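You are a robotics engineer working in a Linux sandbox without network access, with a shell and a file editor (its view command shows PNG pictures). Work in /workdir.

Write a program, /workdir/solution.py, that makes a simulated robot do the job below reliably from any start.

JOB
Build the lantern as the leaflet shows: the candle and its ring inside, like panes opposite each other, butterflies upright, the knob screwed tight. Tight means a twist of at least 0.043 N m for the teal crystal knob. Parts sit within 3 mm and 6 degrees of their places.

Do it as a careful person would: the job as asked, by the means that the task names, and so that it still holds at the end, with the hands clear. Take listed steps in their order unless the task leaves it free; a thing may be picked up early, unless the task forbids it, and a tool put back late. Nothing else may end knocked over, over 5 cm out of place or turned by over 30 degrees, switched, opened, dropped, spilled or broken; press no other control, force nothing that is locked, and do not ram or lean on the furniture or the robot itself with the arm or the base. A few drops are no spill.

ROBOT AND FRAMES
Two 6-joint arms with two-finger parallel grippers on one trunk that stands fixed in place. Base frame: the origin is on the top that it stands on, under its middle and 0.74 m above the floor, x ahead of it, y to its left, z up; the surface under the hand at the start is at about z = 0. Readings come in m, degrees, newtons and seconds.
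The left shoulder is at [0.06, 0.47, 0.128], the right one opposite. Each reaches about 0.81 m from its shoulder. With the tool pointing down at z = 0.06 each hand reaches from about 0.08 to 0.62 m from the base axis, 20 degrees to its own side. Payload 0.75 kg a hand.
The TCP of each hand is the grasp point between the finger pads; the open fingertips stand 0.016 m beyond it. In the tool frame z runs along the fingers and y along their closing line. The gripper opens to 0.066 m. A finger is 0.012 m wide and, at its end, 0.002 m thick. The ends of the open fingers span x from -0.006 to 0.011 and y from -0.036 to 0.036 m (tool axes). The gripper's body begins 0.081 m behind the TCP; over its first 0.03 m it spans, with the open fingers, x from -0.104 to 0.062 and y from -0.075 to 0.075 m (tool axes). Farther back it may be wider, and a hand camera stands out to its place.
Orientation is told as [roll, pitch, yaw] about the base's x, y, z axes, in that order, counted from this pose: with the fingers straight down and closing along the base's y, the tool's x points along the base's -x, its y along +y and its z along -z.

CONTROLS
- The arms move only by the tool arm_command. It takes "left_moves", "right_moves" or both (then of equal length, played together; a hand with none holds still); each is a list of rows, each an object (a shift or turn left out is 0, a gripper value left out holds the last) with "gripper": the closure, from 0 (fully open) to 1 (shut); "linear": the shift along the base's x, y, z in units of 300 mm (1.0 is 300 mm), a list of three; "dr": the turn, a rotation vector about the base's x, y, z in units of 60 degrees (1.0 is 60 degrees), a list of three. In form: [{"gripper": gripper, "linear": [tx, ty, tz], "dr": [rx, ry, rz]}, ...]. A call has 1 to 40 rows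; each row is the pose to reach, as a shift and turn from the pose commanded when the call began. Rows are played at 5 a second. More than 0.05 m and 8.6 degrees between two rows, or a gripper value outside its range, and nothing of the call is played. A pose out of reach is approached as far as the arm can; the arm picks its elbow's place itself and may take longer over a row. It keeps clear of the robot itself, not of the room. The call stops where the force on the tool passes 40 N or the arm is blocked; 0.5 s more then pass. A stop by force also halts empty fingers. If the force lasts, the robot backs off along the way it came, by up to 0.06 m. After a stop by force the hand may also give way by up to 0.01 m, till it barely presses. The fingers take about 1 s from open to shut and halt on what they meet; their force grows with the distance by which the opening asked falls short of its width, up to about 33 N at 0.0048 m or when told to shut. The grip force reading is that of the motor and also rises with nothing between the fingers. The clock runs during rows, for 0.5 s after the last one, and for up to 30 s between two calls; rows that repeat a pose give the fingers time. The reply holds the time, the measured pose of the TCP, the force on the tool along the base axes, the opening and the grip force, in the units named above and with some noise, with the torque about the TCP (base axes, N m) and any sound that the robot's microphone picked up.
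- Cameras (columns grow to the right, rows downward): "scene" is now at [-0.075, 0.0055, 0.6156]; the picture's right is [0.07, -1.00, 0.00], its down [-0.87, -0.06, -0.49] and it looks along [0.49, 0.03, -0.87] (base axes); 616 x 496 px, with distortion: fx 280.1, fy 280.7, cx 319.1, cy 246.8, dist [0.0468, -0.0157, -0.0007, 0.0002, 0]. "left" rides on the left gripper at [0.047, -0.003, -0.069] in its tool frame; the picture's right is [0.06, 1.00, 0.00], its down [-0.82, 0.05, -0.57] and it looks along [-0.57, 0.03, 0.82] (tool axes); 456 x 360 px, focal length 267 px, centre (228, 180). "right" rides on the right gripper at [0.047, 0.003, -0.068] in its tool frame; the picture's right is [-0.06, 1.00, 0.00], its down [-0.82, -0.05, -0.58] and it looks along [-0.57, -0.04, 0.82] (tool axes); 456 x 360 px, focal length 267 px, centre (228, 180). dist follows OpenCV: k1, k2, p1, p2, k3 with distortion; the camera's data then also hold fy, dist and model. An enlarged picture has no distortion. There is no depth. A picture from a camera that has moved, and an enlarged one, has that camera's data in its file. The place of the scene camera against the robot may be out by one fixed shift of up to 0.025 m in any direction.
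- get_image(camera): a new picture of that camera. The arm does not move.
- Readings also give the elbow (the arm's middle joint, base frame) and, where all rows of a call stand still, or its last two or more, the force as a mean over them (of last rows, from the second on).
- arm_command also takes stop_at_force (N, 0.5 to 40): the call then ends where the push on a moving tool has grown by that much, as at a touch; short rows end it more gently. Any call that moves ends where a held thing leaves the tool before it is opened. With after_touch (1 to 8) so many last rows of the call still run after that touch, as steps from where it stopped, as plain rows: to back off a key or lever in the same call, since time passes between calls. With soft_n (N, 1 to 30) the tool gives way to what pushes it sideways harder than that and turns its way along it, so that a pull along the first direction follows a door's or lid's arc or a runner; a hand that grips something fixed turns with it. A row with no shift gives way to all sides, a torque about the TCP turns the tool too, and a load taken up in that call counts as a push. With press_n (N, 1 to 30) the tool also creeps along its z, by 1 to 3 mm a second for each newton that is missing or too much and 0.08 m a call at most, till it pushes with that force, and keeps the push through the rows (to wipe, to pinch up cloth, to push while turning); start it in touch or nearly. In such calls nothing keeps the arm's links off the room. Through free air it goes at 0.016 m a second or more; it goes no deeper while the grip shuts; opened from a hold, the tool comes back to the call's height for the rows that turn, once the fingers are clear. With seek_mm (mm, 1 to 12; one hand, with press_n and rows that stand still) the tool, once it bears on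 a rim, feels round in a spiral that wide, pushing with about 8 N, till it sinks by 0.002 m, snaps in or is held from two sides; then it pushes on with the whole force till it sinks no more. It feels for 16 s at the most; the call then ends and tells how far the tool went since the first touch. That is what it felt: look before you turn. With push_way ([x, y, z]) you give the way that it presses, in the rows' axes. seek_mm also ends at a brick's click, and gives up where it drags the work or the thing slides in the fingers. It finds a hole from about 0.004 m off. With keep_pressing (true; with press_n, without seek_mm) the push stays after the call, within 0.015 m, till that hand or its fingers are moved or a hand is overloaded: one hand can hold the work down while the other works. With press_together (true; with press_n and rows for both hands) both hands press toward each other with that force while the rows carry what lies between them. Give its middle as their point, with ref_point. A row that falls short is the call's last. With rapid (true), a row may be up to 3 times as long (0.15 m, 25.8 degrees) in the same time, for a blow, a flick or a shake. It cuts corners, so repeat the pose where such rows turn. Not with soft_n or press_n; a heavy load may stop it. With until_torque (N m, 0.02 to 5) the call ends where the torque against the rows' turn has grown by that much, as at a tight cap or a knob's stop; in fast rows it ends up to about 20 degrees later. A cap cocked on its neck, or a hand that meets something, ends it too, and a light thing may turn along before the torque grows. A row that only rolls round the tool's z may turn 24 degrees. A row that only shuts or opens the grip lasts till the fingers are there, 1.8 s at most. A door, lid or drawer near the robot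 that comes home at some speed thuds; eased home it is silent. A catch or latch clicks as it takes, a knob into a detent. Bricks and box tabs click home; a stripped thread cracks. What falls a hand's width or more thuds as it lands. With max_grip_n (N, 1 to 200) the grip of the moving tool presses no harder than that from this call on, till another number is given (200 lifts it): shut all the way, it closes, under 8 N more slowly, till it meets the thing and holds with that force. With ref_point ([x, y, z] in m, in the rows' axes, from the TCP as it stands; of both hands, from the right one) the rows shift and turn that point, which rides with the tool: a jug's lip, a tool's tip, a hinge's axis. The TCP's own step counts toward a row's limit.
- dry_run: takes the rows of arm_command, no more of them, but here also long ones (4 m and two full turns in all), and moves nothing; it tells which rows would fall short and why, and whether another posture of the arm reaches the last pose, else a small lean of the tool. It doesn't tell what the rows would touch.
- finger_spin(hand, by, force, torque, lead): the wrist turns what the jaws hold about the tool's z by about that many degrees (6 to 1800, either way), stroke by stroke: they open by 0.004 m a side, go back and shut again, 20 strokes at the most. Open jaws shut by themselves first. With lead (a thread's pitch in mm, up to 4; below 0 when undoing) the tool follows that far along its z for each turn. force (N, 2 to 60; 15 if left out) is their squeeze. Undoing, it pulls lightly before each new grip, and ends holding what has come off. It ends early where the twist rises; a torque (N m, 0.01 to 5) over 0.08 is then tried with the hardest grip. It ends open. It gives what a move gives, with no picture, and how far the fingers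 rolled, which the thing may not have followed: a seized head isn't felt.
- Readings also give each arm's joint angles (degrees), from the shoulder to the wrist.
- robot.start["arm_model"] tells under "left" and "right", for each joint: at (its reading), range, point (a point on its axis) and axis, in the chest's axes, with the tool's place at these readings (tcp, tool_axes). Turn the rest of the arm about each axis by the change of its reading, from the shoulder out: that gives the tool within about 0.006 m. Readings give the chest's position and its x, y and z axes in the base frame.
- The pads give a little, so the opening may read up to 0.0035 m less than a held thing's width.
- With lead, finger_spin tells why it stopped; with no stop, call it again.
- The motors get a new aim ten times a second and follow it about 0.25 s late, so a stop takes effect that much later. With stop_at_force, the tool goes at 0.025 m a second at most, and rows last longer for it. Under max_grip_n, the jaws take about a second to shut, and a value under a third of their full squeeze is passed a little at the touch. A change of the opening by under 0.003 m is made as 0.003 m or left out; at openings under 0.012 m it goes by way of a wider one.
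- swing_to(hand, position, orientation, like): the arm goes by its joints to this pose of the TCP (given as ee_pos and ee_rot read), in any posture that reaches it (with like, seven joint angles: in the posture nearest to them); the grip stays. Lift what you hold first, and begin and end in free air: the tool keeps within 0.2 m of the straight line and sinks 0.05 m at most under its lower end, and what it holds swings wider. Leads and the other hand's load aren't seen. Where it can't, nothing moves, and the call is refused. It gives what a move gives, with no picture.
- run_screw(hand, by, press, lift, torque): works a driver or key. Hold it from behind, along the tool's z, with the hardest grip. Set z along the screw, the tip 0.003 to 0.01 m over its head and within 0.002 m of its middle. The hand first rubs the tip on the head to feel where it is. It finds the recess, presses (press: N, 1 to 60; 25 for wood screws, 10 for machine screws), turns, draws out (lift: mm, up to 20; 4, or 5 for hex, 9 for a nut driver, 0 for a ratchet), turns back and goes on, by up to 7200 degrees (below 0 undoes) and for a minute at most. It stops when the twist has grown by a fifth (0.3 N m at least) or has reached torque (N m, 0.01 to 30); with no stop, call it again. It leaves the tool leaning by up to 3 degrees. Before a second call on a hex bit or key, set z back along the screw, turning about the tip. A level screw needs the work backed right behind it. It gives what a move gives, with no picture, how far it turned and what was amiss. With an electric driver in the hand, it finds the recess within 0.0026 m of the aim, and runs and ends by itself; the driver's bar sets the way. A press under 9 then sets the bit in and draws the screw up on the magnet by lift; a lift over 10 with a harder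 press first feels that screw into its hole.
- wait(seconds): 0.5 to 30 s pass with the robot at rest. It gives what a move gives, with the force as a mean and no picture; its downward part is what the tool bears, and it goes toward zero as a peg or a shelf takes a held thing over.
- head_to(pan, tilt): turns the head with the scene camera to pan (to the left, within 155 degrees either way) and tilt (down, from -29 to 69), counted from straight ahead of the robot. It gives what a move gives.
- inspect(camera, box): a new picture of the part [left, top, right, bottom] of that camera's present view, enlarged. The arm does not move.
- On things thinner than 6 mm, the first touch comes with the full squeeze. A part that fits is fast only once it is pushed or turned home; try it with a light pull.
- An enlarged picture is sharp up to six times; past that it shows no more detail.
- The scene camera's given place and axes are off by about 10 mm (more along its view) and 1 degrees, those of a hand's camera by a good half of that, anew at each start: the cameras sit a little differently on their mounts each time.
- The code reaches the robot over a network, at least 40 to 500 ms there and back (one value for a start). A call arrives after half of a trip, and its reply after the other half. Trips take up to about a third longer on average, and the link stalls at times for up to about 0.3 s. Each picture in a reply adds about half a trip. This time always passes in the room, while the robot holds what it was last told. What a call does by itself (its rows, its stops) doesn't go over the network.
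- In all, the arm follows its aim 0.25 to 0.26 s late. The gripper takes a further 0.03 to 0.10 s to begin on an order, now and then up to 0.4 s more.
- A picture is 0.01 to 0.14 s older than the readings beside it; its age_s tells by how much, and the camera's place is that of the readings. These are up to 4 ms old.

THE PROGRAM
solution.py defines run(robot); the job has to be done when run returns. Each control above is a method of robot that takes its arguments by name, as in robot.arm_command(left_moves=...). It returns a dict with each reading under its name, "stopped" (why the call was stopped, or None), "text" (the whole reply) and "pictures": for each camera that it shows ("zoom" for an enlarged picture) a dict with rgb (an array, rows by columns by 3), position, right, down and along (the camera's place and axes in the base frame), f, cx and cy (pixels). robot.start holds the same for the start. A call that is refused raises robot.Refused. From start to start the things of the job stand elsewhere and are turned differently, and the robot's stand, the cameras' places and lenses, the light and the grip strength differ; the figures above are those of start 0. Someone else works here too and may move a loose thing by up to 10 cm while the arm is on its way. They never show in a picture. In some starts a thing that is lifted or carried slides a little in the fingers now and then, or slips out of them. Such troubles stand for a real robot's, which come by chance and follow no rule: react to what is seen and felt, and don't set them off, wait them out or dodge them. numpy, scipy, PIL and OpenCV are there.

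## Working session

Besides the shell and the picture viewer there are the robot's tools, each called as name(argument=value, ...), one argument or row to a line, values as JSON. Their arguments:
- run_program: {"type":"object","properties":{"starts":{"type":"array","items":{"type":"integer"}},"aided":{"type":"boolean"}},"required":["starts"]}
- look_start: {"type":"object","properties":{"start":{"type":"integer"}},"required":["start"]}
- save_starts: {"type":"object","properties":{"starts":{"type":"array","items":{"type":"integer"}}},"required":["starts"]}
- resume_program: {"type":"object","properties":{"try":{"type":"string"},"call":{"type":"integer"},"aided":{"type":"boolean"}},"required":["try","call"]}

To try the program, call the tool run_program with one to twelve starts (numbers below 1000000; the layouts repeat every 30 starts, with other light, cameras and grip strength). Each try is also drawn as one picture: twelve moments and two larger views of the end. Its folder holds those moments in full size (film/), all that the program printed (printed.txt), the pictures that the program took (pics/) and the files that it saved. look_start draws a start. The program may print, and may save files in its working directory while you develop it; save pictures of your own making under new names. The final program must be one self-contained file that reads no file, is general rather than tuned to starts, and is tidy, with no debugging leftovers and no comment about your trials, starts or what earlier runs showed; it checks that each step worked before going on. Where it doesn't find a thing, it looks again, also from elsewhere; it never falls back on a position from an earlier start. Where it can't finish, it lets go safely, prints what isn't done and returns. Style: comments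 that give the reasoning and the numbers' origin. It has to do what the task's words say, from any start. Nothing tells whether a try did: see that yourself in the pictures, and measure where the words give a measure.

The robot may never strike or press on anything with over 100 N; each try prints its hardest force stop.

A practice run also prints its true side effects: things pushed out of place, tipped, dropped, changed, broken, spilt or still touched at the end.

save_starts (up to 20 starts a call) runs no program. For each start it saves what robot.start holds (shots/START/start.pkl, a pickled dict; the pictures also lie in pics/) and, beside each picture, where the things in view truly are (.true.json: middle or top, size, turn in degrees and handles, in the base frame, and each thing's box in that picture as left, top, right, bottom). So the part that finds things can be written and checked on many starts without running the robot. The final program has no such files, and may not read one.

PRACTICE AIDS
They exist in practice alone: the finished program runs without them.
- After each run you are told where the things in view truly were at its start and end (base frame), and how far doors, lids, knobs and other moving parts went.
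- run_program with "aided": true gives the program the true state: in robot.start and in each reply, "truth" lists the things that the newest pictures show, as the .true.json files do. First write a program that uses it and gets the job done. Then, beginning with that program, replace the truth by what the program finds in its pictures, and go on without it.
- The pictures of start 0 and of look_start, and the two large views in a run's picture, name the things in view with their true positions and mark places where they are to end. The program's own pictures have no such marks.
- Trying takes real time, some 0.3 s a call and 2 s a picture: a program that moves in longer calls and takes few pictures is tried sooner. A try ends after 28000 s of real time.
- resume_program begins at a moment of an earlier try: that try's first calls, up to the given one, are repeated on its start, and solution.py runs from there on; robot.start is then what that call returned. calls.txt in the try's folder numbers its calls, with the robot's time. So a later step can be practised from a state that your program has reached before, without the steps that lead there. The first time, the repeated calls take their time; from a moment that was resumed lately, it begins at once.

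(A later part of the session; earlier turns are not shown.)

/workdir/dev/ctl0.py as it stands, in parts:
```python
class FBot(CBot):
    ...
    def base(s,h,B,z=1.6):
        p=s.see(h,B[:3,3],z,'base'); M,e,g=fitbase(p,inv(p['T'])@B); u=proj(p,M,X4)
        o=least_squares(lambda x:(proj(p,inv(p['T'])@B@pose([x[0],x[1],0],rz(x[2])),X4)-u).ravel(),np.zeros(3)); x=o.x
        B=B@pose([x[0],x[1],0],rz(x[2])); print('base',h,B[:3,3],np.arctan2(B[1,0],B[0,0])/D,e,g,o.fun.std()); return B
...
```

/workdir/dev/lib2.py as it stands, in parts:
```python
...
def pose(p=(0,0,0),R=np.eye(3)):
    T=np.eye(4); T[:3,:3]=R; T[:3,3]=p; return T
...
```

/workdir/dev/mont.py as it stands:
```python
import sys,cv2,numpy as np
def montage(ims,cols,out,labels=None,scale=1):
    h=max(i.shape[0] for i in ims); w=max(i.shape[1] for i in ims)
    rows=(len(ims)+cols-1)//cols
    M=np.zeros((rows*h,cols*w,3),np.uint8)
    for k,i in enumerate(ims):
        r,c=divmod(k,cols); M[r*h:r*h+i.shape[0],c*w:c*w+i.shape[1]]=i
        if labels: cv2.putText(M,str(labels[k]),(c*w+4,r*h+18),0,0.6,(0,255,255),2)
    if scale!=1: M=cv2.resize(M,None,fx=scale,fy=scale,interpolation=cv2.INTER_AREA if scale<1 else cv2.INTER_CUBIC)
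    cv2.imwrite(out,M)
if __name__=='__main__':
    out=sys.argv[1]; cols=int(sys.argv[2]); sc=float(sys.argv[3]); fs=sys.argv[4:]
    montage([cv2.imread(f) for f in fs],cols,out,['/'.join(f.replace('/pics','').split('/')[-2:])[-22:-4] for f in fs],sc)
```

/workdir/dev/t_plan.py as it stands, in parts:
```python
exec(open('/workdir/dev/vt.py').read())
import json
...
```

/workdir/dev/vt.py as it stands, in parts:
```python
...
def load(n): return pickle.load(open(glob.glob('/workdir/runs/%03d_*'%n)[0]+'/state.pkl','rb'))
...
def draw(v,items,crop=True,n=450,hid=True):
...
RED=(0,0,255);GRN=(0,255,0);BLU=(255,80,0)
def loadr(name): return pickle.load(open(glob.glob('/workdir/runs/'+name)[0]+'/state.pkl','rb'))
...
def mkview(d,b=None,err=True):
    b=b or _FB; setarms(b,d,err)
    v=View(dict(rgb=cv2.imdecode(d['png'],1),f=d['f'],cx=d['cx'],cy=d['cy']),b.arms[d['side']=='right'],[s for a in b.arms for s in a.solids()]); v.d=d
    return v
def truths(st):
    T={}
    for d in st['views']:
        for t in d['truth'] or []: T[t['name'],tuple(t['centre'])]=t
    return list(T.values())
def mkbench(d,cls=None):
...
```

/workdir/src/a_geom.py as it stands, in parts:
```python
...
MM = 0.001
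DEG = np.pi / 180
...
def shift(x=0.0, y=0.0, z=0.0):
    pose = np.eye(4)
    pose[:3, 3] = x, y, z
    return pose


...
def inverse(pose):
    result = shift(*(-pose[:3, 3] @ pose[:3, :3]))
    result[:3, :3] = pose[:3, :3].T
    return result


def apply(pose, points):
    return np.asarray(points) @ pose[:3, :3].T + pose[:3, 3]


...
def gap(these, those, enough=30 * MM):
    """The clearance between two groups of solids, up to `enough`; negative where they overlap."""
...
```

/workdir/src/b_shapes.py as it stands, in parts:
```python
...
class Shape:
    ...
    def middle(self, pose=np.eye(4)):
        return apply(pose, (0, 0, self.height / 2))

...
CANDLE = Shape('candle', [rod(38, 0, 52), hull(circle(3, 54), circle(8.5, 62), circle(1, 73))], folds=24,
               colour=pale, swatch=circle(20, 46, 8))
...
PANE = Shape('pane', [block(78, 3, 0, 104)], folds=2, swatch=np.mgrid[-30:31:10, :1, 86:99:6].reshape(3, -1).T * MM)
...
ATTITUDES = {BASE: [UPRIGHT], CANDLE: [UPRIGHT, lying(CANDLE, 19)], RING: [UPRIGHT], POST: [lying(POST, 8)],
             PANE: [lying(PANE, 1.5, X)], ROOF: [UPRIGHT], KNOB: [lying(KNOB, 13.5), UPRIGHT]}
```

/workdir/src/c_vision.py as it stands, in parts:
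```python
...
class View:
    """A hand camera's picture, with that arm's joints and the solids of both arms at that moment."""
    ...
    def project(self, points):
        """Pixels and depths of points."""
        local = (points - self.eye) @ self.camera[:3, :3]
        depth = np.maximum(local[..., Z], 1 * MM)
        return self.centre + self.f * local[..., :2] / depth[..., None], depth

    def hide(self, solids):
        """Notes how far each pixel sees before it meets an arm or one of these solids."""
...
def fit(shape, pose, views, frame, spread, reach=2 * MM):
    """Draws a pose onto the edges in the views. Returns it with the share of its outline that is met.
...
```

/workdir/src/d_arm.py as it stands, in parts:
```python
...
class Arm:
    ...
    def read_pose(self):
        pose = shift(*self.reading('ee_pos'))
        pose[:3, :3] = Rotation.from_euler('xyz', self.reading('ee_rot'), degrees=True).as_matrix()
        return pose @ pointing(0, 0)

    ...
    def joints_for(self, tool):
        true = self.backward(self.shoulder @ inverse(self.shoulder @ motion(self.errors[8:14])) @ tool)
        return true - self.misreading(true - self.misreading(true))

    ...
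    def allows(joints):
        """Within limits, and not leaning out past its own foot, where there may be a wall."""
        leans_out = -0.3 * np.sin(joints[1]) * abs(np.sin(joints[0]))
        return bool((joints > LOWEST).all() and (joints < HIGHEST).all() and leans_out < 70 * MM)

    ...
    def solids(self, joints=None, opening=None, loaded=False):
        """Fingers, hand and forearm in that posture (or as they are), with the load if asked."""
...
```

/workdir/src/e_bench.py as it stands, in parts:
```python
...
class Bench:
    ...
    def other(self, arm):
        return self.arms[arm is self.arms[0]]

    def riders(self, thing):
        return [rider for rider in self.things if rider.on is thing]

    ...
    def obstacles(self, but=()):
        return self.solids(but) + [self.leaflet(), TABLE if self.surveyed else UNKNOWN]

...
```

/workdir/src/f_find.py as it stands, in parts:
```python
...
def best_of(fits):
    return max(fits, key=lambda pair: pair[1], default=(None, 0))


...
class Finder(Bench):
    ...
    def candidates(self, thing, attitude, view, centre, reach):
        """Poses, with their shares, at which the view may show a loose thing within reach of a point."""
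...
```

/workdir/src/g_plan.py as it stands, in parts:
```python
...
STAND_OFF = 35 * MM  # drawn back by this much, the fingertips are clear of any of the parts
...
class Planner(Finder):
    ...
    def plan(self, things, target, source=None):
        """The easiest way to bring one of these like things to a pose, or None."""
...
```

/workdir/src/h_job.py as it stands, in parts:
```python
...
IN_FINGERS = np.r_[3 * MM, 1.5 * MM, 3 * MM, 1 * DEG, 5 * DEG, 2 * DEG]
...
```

```bash
cd /workdir && for s in 0 7 9 10 11; do echo "== $s"; cut -c1-200 runs/030_start$s/log.txt | tail -22 | grep -v '^  *\^\|^    ' ; done; ls runs/030_start20
```

```text
== 0
  69   145   98 adjust n26 med 0.22 max [0.28 0.3  0.32] 1.7s
  73   155  104 sort_panes ('(318.9 -34.8 0.0)', ['b', 'b', 't', 't']) 5.5s
  77   165  115 confirm roof (361.0 233.4 33.5) t0.1 TRUE(4.0 -0.4 -0.5) t0 v30 11.3s
  81   174  122 confirm candle (201.0 137.4 44.6) t0.0 TRUE(4.0 -0.4 0.4) t0 v32 7.4s
  85   184  130 confirm ring (160.7 -214.8 13.7) t0.0 TRUE(4.3 -0.2 0.3) t0 v34 7.9s
  90   195  139 confirm knob (332.9 -324.0 21.4) t90.0 TRUE(5.1 0.0 0.6) t90 v36 9.0s
  90   195  139 plan == base right cost 0.47 tilt 24 from (413.7 -16.8 8.0) to (280.0 -40.0 8.0) q [ 71  22  98 -25  46  70] 0.1s
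  95   205  145 eye_up v37 0.81  -0.8   0.4   0.2 |  0.0  -0.1  -0.0 TRUE(5.1 -0.6 -0.2) t0 0.5s
 101   215  161 close_on  -0.4   0.5   2.3 | -0.0  -0.1  -0.1 open 47.2 17.9s
 103   222  171 TEXT ['stopped in row 16 (right hand): the held thing left the tool; the commanded pose is now the measured one']
 103   222  171 FAILED n(plan.arm, plan.target)
  File "solution.py", line 1383, in set_down
  File "solution.py", line 793, in travel
  File "solution.py", line 618, in follow
<run_path>.Trouble: the right arm stopped in row 16 (right hand): the held thing left the tool; the commanded pose is now the measured one

== 7
  67   161  104 adjust n26 med 0.21 max [0.41 1.25 1.49] 1.9s
  71   173  110 sort_panes ('(273.7 -32.5 0.0)', ['b', 'b', 't', 't']) 6.0s
  75   185  123 confirm roof (277.8 285.3 33.3) t0.0 TRUE(1.2 -2.3 -0.3) t0 v30 12.9s
  79   194  130 confirm candle (169.2 187.8 44.6) t0.0 TRUE(0.8 -1.8 0.4) t0 v32 7.0s
  84   208  140 confirm ring (136.0 -162.7 13.8) t0.0 TRUE(-1.0 -2.3 0.2) t0 v34 9.8s
  90   226  151 confirm knob (139.7 -341.6 21.5) t90.0 TRUE(-1.7 -1.4 0.5) t90 v36 11.5s
  90   226  152 plan == base right cost 0.22 tilt 24 from (352.4 -37.3 8.0) to (280.0 -40.0 8.0) q [ 72  23  97 -30  49  68] 0.1s
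  94   236  157 eye_up v37 0.84   0.3   0.3  -0.1 | -0.0   0.1  -0.1 TRUE(-0.7 -3.1 0.1) t0 0.6s
 100   248  175 close_on   0.7  -0.3   2.5 | -0.1  -0.2   0.3 open 47.1 20.0s
 102   252  183 TEXT ['stopped in row 4 (right hand): the held thing left the tool; the commanded pose is now the measured one']
 102   252  183 FAILED wn(plan.arm, plan.target)
  File "solution.py", line 1383, in set_down
  File "solution.py", line 793, in travel
  File "solution.py", line 618, in follow
<run_path>.Trouble: the right arm stopped in row 4 (right hand): the held thing left the tool; the commanded pose is now the measured one

== 9
  88   204  144 plan == base right cost 0.12 tilt 12 from (288.8 -32.3 8.0) to (280.0 -40.0 8.0) q [ 58  25  90  13  56 -51] 0.1s
  92   213  149 eye_up v37 0.89  -0.3   0.2  -1.0 | -0.0   0.0  -0.1 TRUE(-2.4 3.1 1.0) t0 0.5s
  98   224  167 close_on   3.0   0.3   2.9 |  0.6  -0.3  -0.2 open 47.2 19.1s
 108   244  193 line_up 0  -0.0   0.1   1.1 | -0.2   0.1  -0.2 18.7s
 111   248  203 lower True -8  -0.2   0.7  -1.0 |  0.1   0.0  -0.1 10.1s
 114   252  208 eye_up v38 0.77   0.2   1.2  -0.7 |  0.0   0.0  -0.1 TRUE(-2.2 3.8 0.7) t0 0.5s
 114   252  209 plan == candle left cost 0.20 tilt 24 from (122.4 189.2 8.1) to (280.2 -38.8 27.3) q [-67  27  84   4  45 -13] 0.3s
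 115   256  211 FAILED =20 * MM))
  File "solution.py", line 1404, in fit_part
  File "solution.py", line 1279, in pick
  File "solution.py", line 796, in travel
  File "solution.py", line 798, in travel
<run_path>.NoWay: there is no free way for the left arm

== 10
 126   270  181 sort_panes ('(319.7 -36.5 0.0)', ['b', 'b', 't', 't']) 6.0s
 130   280  191 confirm roof (373.1 275.3 32.6) t0.0 TRUE(1.9 1.7 0.4) t0 v58 9.8s
 136   302  211 confirm candle False v61 20.5s
 140   312  218 confirm ring (218.5 -217.0 13.8) t0.0 TRUE(4.5 1.0 0.2) t0 v63 6.9s
 144   323  226 confirm knob (332.3 -318.2 21.5) t90.0 TRUE(4.7 1.2 0.5) t90 v65 7.8s
 144   323  226 plan None 0.1s
 144   323  226 plan None 0.0s
 144   323  226 plan None 0.1s
 144   323  226 plan None 0.1s
 144   323  226 plan None 0.0s
 144   323  226 plan None 0.2s
 144   323  226 FAILED Traceback (most recent call last):
  File "solution.py", line 1520, in run
  File "solution.py", line 1439, in build
  File "solution.py", line 1403, in fit_part
<run_path>.Trouble: no arm can bring the candle to its place

== 11
 145   302  243 lower True 0   0.2  -0.3   1.4 |  0.1  -0.1  -0.0 5.4s
 147   306  250 lower True -6   0.4  -1.0   0.4 | -0.3  -0.1  -0.1 6.4s
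 148   306  250 register v42 0.90  -0.5   0.6  -0.0 |  0.0  -0.1   0.0 az -38 el 16 d 301 0.0s
 148   306  251 gauge 0.70  -0.1   0.2  -0.5 |  0.6   0.3  -0.0 TRUE(0.2 0.9 0.5) t0 0.1s
 148   306  251 sunk True 0.9s
 148   306  251 insert  40.2s
 150   309  254 plan == ring right cost 0.19 tilt 12 from (71.5 -254.5 7.7) to (279.4 -39.9 33.1) q [63 23 93 -2 51  1] 0.4s
 151   314  256 FAILED z=26 * MM))
  File "solution.py", line 1404, in fit_part
  File "solution.py", line 1279, in pick
  File "solution.py", line 796, in travel
  File "solution.py", line 798, in travel
<run_path>.NoWay: there is no free way for the right arm

calls.txt
film
film.png
log.txt
pics
printed.txt
solution.py
state.pkl
```

```bash
cd /workdir
python - <<'E'
import re
s=open('dev/vt.py').read()
s=s.replace("""    v=View(dict(rgb=cv2.imdecode(d['png'],1),f=d['f'],cx=d['cx'],cy=d['cy']),b.arms[d['side']=='right'],[s for a in b.arms for s in a.solids()]); v.d=d
""","""    a=b.arms[d['side']=='right']; C=a.read_pose()@a.mount
    v=View(dict(rgb=cv2.imdecode(d['png'],1),f=d['f'],cx=d['cx'],cy=d['cy'],position=C[:3,3],right=C[:3,0],down=C[:3,1],along=C[:3,2]),a,[s for a in b.arms for s in a.solids()]); v.d=d
    if err: v.camera=d['T']
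    return v
def setcall(b,st,n):
    for c in st['calls'][:n]: b.arms[0].readings.update(c[3])
    return
""").replace("    return\n    return v\n","")
open('dev/vt.py','w').write(s)
E
cat > /tmp/t1.py <<'E'
exec(open('/workdir/dev/vt.py').read())
for name,part,z in (('030_start9','candle',20),('030_start11','ring',26)):
    st=loadr(name); d=st['views'][-1]; b=mkbench(d); setcall(b,st,len(st['calls']))
    for a in b.arms:
        if a.load: a.load.pose=b.base.pose@shift(z=.02); a.load.on=b.base; a.load=None
    t=getattr(b,part); p=b.plan([t],b.base.pose@shift(z=z*MM)); arm=p.arm
    tool=p.source@p.grasp@shift(z=-STAND_OFF-10*MM); q=arm.joints_for(tool)
    print(arm.side,arm.joints/DEG,q/DEG,arm.allows(arm.joints),arm.allows(q), arm.joints_for(p.source@p.grasp)/DEG)
    ob=b.obstacles()+b.other(arm).solids()
    print(gap(arm.solids(q,.06),ob),gap(arm.solids(),ob))
E
python /tmp/t1.py
```

```text
left [ -99.76  -12.84  106.6    10.36   89.33 -106.27] [-59.4  -16.99 139.27 -27.79  50.29  74.65] True False [-63.39  -9.08 141.57 -32.97  39.92  78.4 ]
0.015337579756570147 0.03
right [  38.7    26.74   58.94   23.25   99.57 -105.09] [100.31 -13.94 137.83 -13.56  61.42 117.83] True False [ 98.24  -7.85 142.63 -15.52  50.46 118.95]
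0.026331280968932114 0.03
```

```bash
cd /workdir && grep -n "candle" runs/030_start10/log.txt | cut -c1-100; cat > /tmp/t2.py <<'E'
exec(open('/workdir/dev/vt.py').read())
st=loadr('030_start10')
print([(t['centre'],t['yaw'],t['tilt'],t['size']) for t in truths(st) if 'votive' in t['name']][:30:3])
ims=[]
for i in (59,60,61):
    d=st['views'][i]; b=mkbench(d); v=mkview(d,b)
    t=[t for t in d['truth'] if 'votive' in t['name']]
    print(i,d['tag'],t and (t[0]['centre'],t[0]['yaw']))
    if not t: continue
    for att in ATTITUDES[CANDLE]:
        c=b.candidates(b.candle,att,v,np.array(t[0]['centre']),0)
        print([(np.round(CANDLE.middle(p)*1e3,1),round(s,2)) for p,s in c])
    ims.append(draw(v,[(CANDLE,best_of(c)[0],RED)]) if c else cv2.resize(v.rgb[...,::-1],(450,450)))
cv2.imwrite('/tmp/a.png',np.hstack(ims))
E
python /tmp/t2.py
```

```text
9: 136   302  211 confirm candle False v61 20.5s
23:    self.fit_part([self.candle], shift(z=20 * MM))
27:<run_path>.Trouble: no arm can bring the candle to its place
[([0.11, 0.149, 0.019], 92.0, 90, [0.038, 0.038, 0.073])]
59 g/confirm/look_down ([0.11, 0.149, 0.019], 92.0)
[]
[(array([107.9, 149.3,  18.9]), np.float64(0.58)), (array([128.8, 149.8,  18.9]), np.float64(0.65))]
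60 g/confirm/look_down ([0.11, 0.149, 0.019], 92.0)
[]
[(array([107.7, 149.5,  18.7]), np.float64(0.73)), (array([128.5, 150.2,  18.8]), np.float64(0.69)), (array([107.7, 149.5,  18.7]), np.float64(0.73)), (array([107.7, 149.5,  18.7]), np.float64(0.74))]
61 g/confirm/look_down ([0.11, 0.149, 0.019], 92.0)
[]
[]
```

View /tmp/a.png

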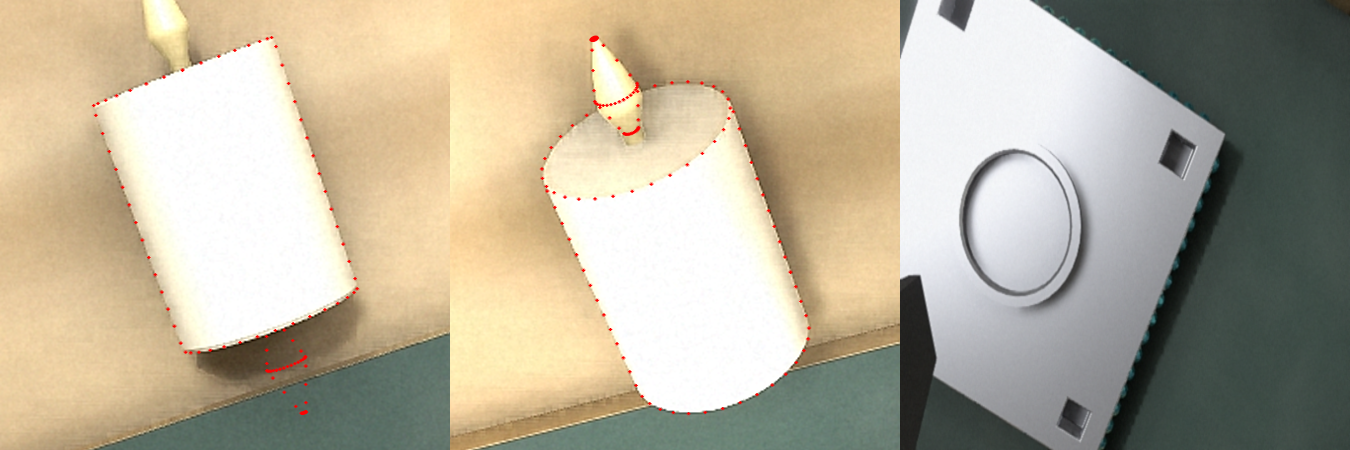

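```bash
cd /workdir && cat > /tmp/t3.py <<'E'
exec(open('/workdir/dev/vt.py').read())
st=loadr(sys.argv[1])
ims=[]
for i in map(int,sys.argv[2:]):
    d=st['views'][i]; b=mkbench(d); v=mkview(d,b)
    v.hide(b.solids())
    it=[(a.load.shape,a.held,RED) for a in b.arms if a.load]+[(t.shape,t.pose,GRN) for t in [b.base]+b.riders(b.base)]
    ims.append(draw(v,it,crop=False,n=456)[48:-48])
while len(ims)%3: ims.append(ims[0]*0)
cv2.imwrite('/tmp/a.png',np.vstack([np.hstack(ims[i:i+3]) for i in range(0,len(ims),3)]))
E
cp /tmp/t3.py dev/sh.py; python dev/sh.py 030_start20 69 70 72 74 76 80; grep -n "post" runs/030_start20/log.txt | cut -c1-150; grep gauge runs/030_start20/log.txt | head -22 | cut -c1-120
```

```text
46: 170   351  310 plan == post left cost 0.37 tilt 35 from (243.9 93.1 17.0) to (333.5 -71.3 14.1) q [-60  29  75 -14  38  16] 0.2s
60: 214   427  385 plan == post right cost 0.24 tilt 24 from (195.9 92.6 17.0) to (248.4 -93.8 14.2) q [ 54   5 108  21  53 -62] 0.1s
74: 245   482  450 plan == post left cost 0.06 tilt 12 from (339.9 94.1 17.0) to (311.0 13.7 14.3) q [-59  25  75  -5  64  10] 0.1s
100: 330   621  658 plan == post left cost 0.03 tilt 12 from (291.9 93.6 17.0) to (225.9 -8.8 14.4) q [-70  22  80  -3  62   0] 0.1s
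 119   262  210 gauge 0.68  -0.2   0.8   0.7 |  0.2   0.2  -0.2 TRUE(1.8 -4.0 0.0) t1 0.1s
 132   281  230 gauge 0.75  -0.4   0.4  -0.8 |  0.8   0.6   0.1 TRUE(3.2 -3.3 0.5) t0 0.1s
 149   319  262 gauge 0.76   2.0   1.5  -0.1 |  2.1  -0.3  -0.3 TRUE(2.7 -5.7 -0.1) t0 0.1s
 160   334  283 gauge 0.74  -0.5  -1.0   0.5 | -0.5   0.0   0.0 TRUE(3.5 -5.2 0.1) t2 0.1s
 168   346  303 gauge 0.67  -0.5  -1.4   0.6 | -0.0   0.3   0.0 TRUE(3.5 -4.8 0.3) t0 0.1s
 185   384  337 gauge 0.78   1.2   0.3  -0.3 |  0.2  -0.5   0.5 TRUE(3.0 -4.6 0.7) t1 0.1s
 212   423  381 gauge 0.84   0.1   0.9   0.9 |  0.9   0.4  -0.4 TRUE(2.5 -3.4 -0.2) t1 0.1s
 227   454  409 gauge 0.71   0.5   0.8  -1.3 |  0.2  -0.2   0.9 TRUE(2.2 -4.1 1.8) t0 0.1s
 243   477  443 gauge 0.66  -0.3  -1.3   0.9 | -0.7  -0.0  -0.5 TRUE(2.4 -3.8 0.3) t0 0.1s
 258   507  476 gauge 0.50   0.7  -0.5  -2.1 |  0.1  -0.5  -0.4 TRUE(3.5 -4.7 -22.8) t1 0.1s
 281   544  543 gauge 0.49   0.6  -1.0   0.2 | -0.5  -0.2  -0.2 TRUE(3.4 -4.6 -22.2) t0 0.1s
 308   588  611 gauge 0.75   0.6  -1.8  -9.6 | -1.4  -0.5  -0.1 TRUE(3.4 -4.5 0.4) t1 0.1s
 328   618  654 gauge 0.77  -2.3   1.9  -0.6 |  0.4   0.7   3.5 TRUE(4.6 -5.3 1.1) t1 0.1s
 345   649  679 gauge 0.72   0.2   0.1  -0.3 |  0.3  -0.1   0.1 TRUE(3.1 -2.9 -0.0) t0 0.1s
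 366   679  713 gauge 0.73  -0.4   2.8   0.5 |  1.7   0.3  -0.7 TRUE(3.7 -3.2 -0.2) t1 0.1s
 381   710  743 gauge 0.61  -2.1  -0.8  -0.6 | -0.7   0.7  -1.5 TRUE(2.9 -2.1 -0.1) t1 0.1s
 413   760  793 gauge 0.69  -0.1   1.6   1.2 |  0.7  -0.6   2.2 TRUE(2.8 -3.6 -0.8) t2 0.1s
 425   777  809 gauge 0.61   1.2  -0.5  -0.7 |  0.0  -0.5  -0.0 TRUE(2.4 -2.9 0.3) t0 0.1s
 438   798  852 gauge 0.54 -15.6  -4.5   5.2 | -0.2   0.6  -0.4 TRUE(18.1 -0.0 -5.6) t1 0.0s
 443   811  872 gauge 0.69  -0.8  -0.5  -0.2 | -0.1   0.7   0.1 TRUE(2.9 -2.6 -0.2) t0 0.1s
 458   832  901 gauge 0.72  -0.7  -1.4   0.4 | -0.3   0.1   0.1 TRUE(3.8 -1.7 -0.4) t0 0.0s
 473   861  960 gauge 0.65   0.1   0.1   0.1 | -0.0   0.1  -0.1 TRUE(3.0 -2.8 -0.7) t1 0.1s
```

View /tmp/a.png

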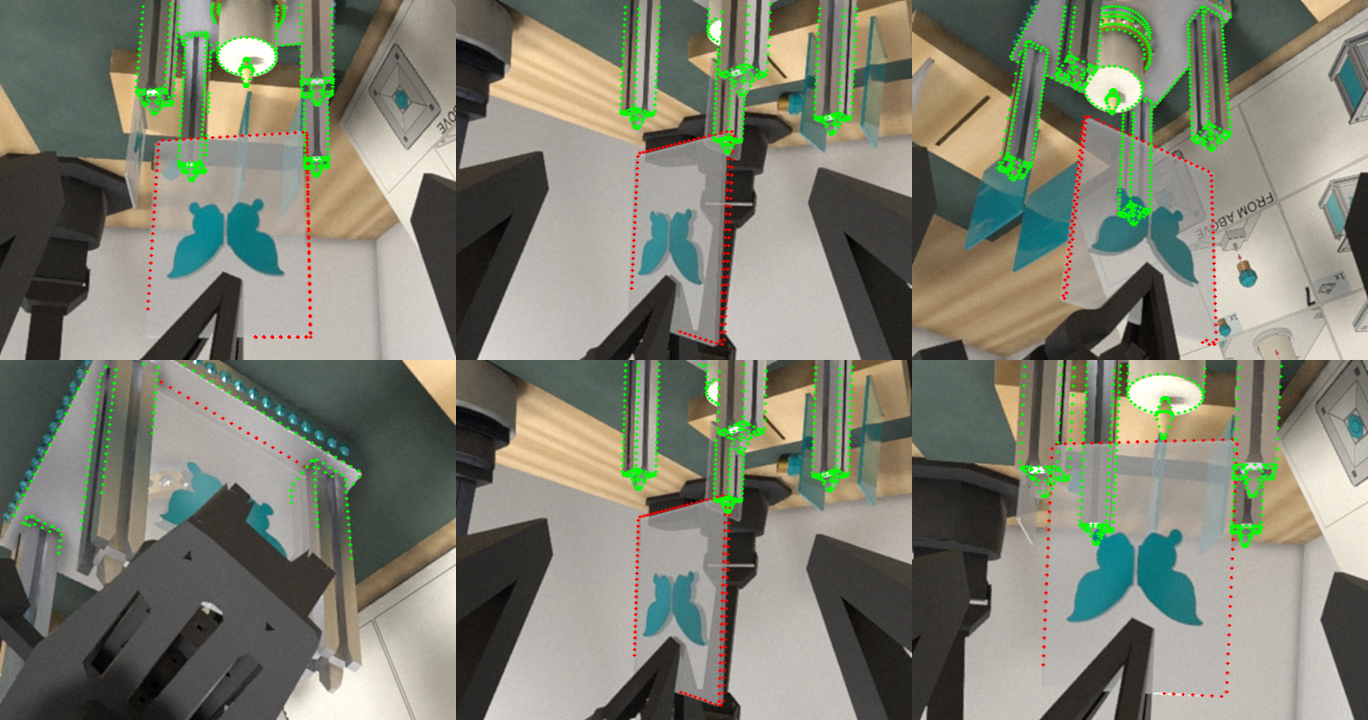

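```bash
cd /workdir && python - <<'E'
import json,glob,collections
c=collections.Counter()
for i in range(30):
    for f in glob.glob(f'/workdir/shots/{i}/pics/*scene.true.json'):
        for t in json.load(open(f))['things']:
            if 'pane' in t['name'] or 'post' in t['name']: c[t['name'],round(t['tilt']/10)*10]+=1
print(c)
E
cat > /tmp/t4.py <<'E'
exec(open('/workdir/dev/vt.py').read())
st=loadr('030_start20')
ims=[]
for i in (80,87,75):
    d=st['views'][i]; b=mkbench(d); v=mkview(d,b); v.hide(b.solids())
    a=[a for a in b.arms if a.load][0]
    T,s=fit(PANE,a.held,[v],a.tool,IN_FINGERS*(1,.1,1,.1,1,.1))
    side=np.sign(apply(inverse(T),v.eye)[1])
    zz,xx=np.mgrid[108:-4:-.25,-44:44.1:.25]
    p=v.project(apply(T,np.stack([xx,xx*0+1.5*side,zz],-1)*MM))[0].astype(np.float32)
    im=cv2.remap(v.rgb,p,None,cv2.INTER_CUBIC); ims.append(im[...,::-1].copy())
    m=(im[...,0]<95)&(im[...,1].astype(int)-im[...,0]>18)&(abs(xx)<33)&(zz>25)&(zz<80)
    print(s,xx[m].mean(),zz[m].mean(),xx[m].min(),xx[m].max(),zz[m].min(),zz[m].max())
    for mm_ in (m&(xx>0),m[:,::-1]&(xx>0)):
        cs=max(cv2.findContours(mm_.astype(np.uint8),cv2.RETR_EXTERNAL,cv2.CHAIN_APPROX_NONE)[0],key=len)
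        if i==80: print([(float(xx[r,c]),float(zz[r,c])) for c,r in cv2.approxPolyDP(cs,1.8,True)[:,0]])
cv2.imwrite('/tmp/a.png',np.hstack(ims))
E
python /tmp/t4.py
```

```text
Counter({('lantern post', 0): 120, ('butterfly pane', 0): 60, ('teal pane', 0): 60, ('post rack', 0): 30, ('pane rack', 0): 24})
0.5191668172857451 -0.021720655868826235 56.21705658868226 -28.25 28.5 36.0 75.0
[(28.25, 74.75), (24.0, 75.0), (20.25, 74.25), (14.0, 71.5), (8.75, 67.5), (1.25, 58.75), (1.0, 43.75), (6.0, 37.75), (7.75, 37.5), (11.75, 39.25), (13.0, 39.25), (15.25, 36.25), (17.0, 36.25), (18.5, 37.75), (18.75, 40.25), (16.0, 43.0), (16.75, 48.25), (15.25, 52.25), (16.25, 53.25), (21.25, 55.0), (23.5, 57.75), (25.25, 63.75), (25.5, 70.25), (26.5, 72.25), (28.5, 74.0)]
[(28.0, 74.75), (22.0, 74.75), (14.0, 71.75), (8.0, 67.0), (1.25, 59.0), (0.75, 56.75), (1.0, 43.75), (5.75, 38.0), (7.5, 37.5), (13.0, 39.25), (15.75, 36.0), (17.25, 36.25), (18.5, 37.5), (18.75, 40.0), (15.75, 43.25), (16.75, 47.0), (16.25, 50.25), (15.0, 52.0), (17.0, 53.5), (21.25, 55.0), (23.5, 57.75), (25.25, 64.0), (25.5, 70.25), (26.25, 72.0), (28.25, 73.75)]
0.4476220489474486 -1.113061377245509 56.34469810379242 -29.5 27.25 36.25 75.25
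0.5452673416696288 0.022630619684082625 56.21676285945727 -28.25 28.25 36.25 75.0
```

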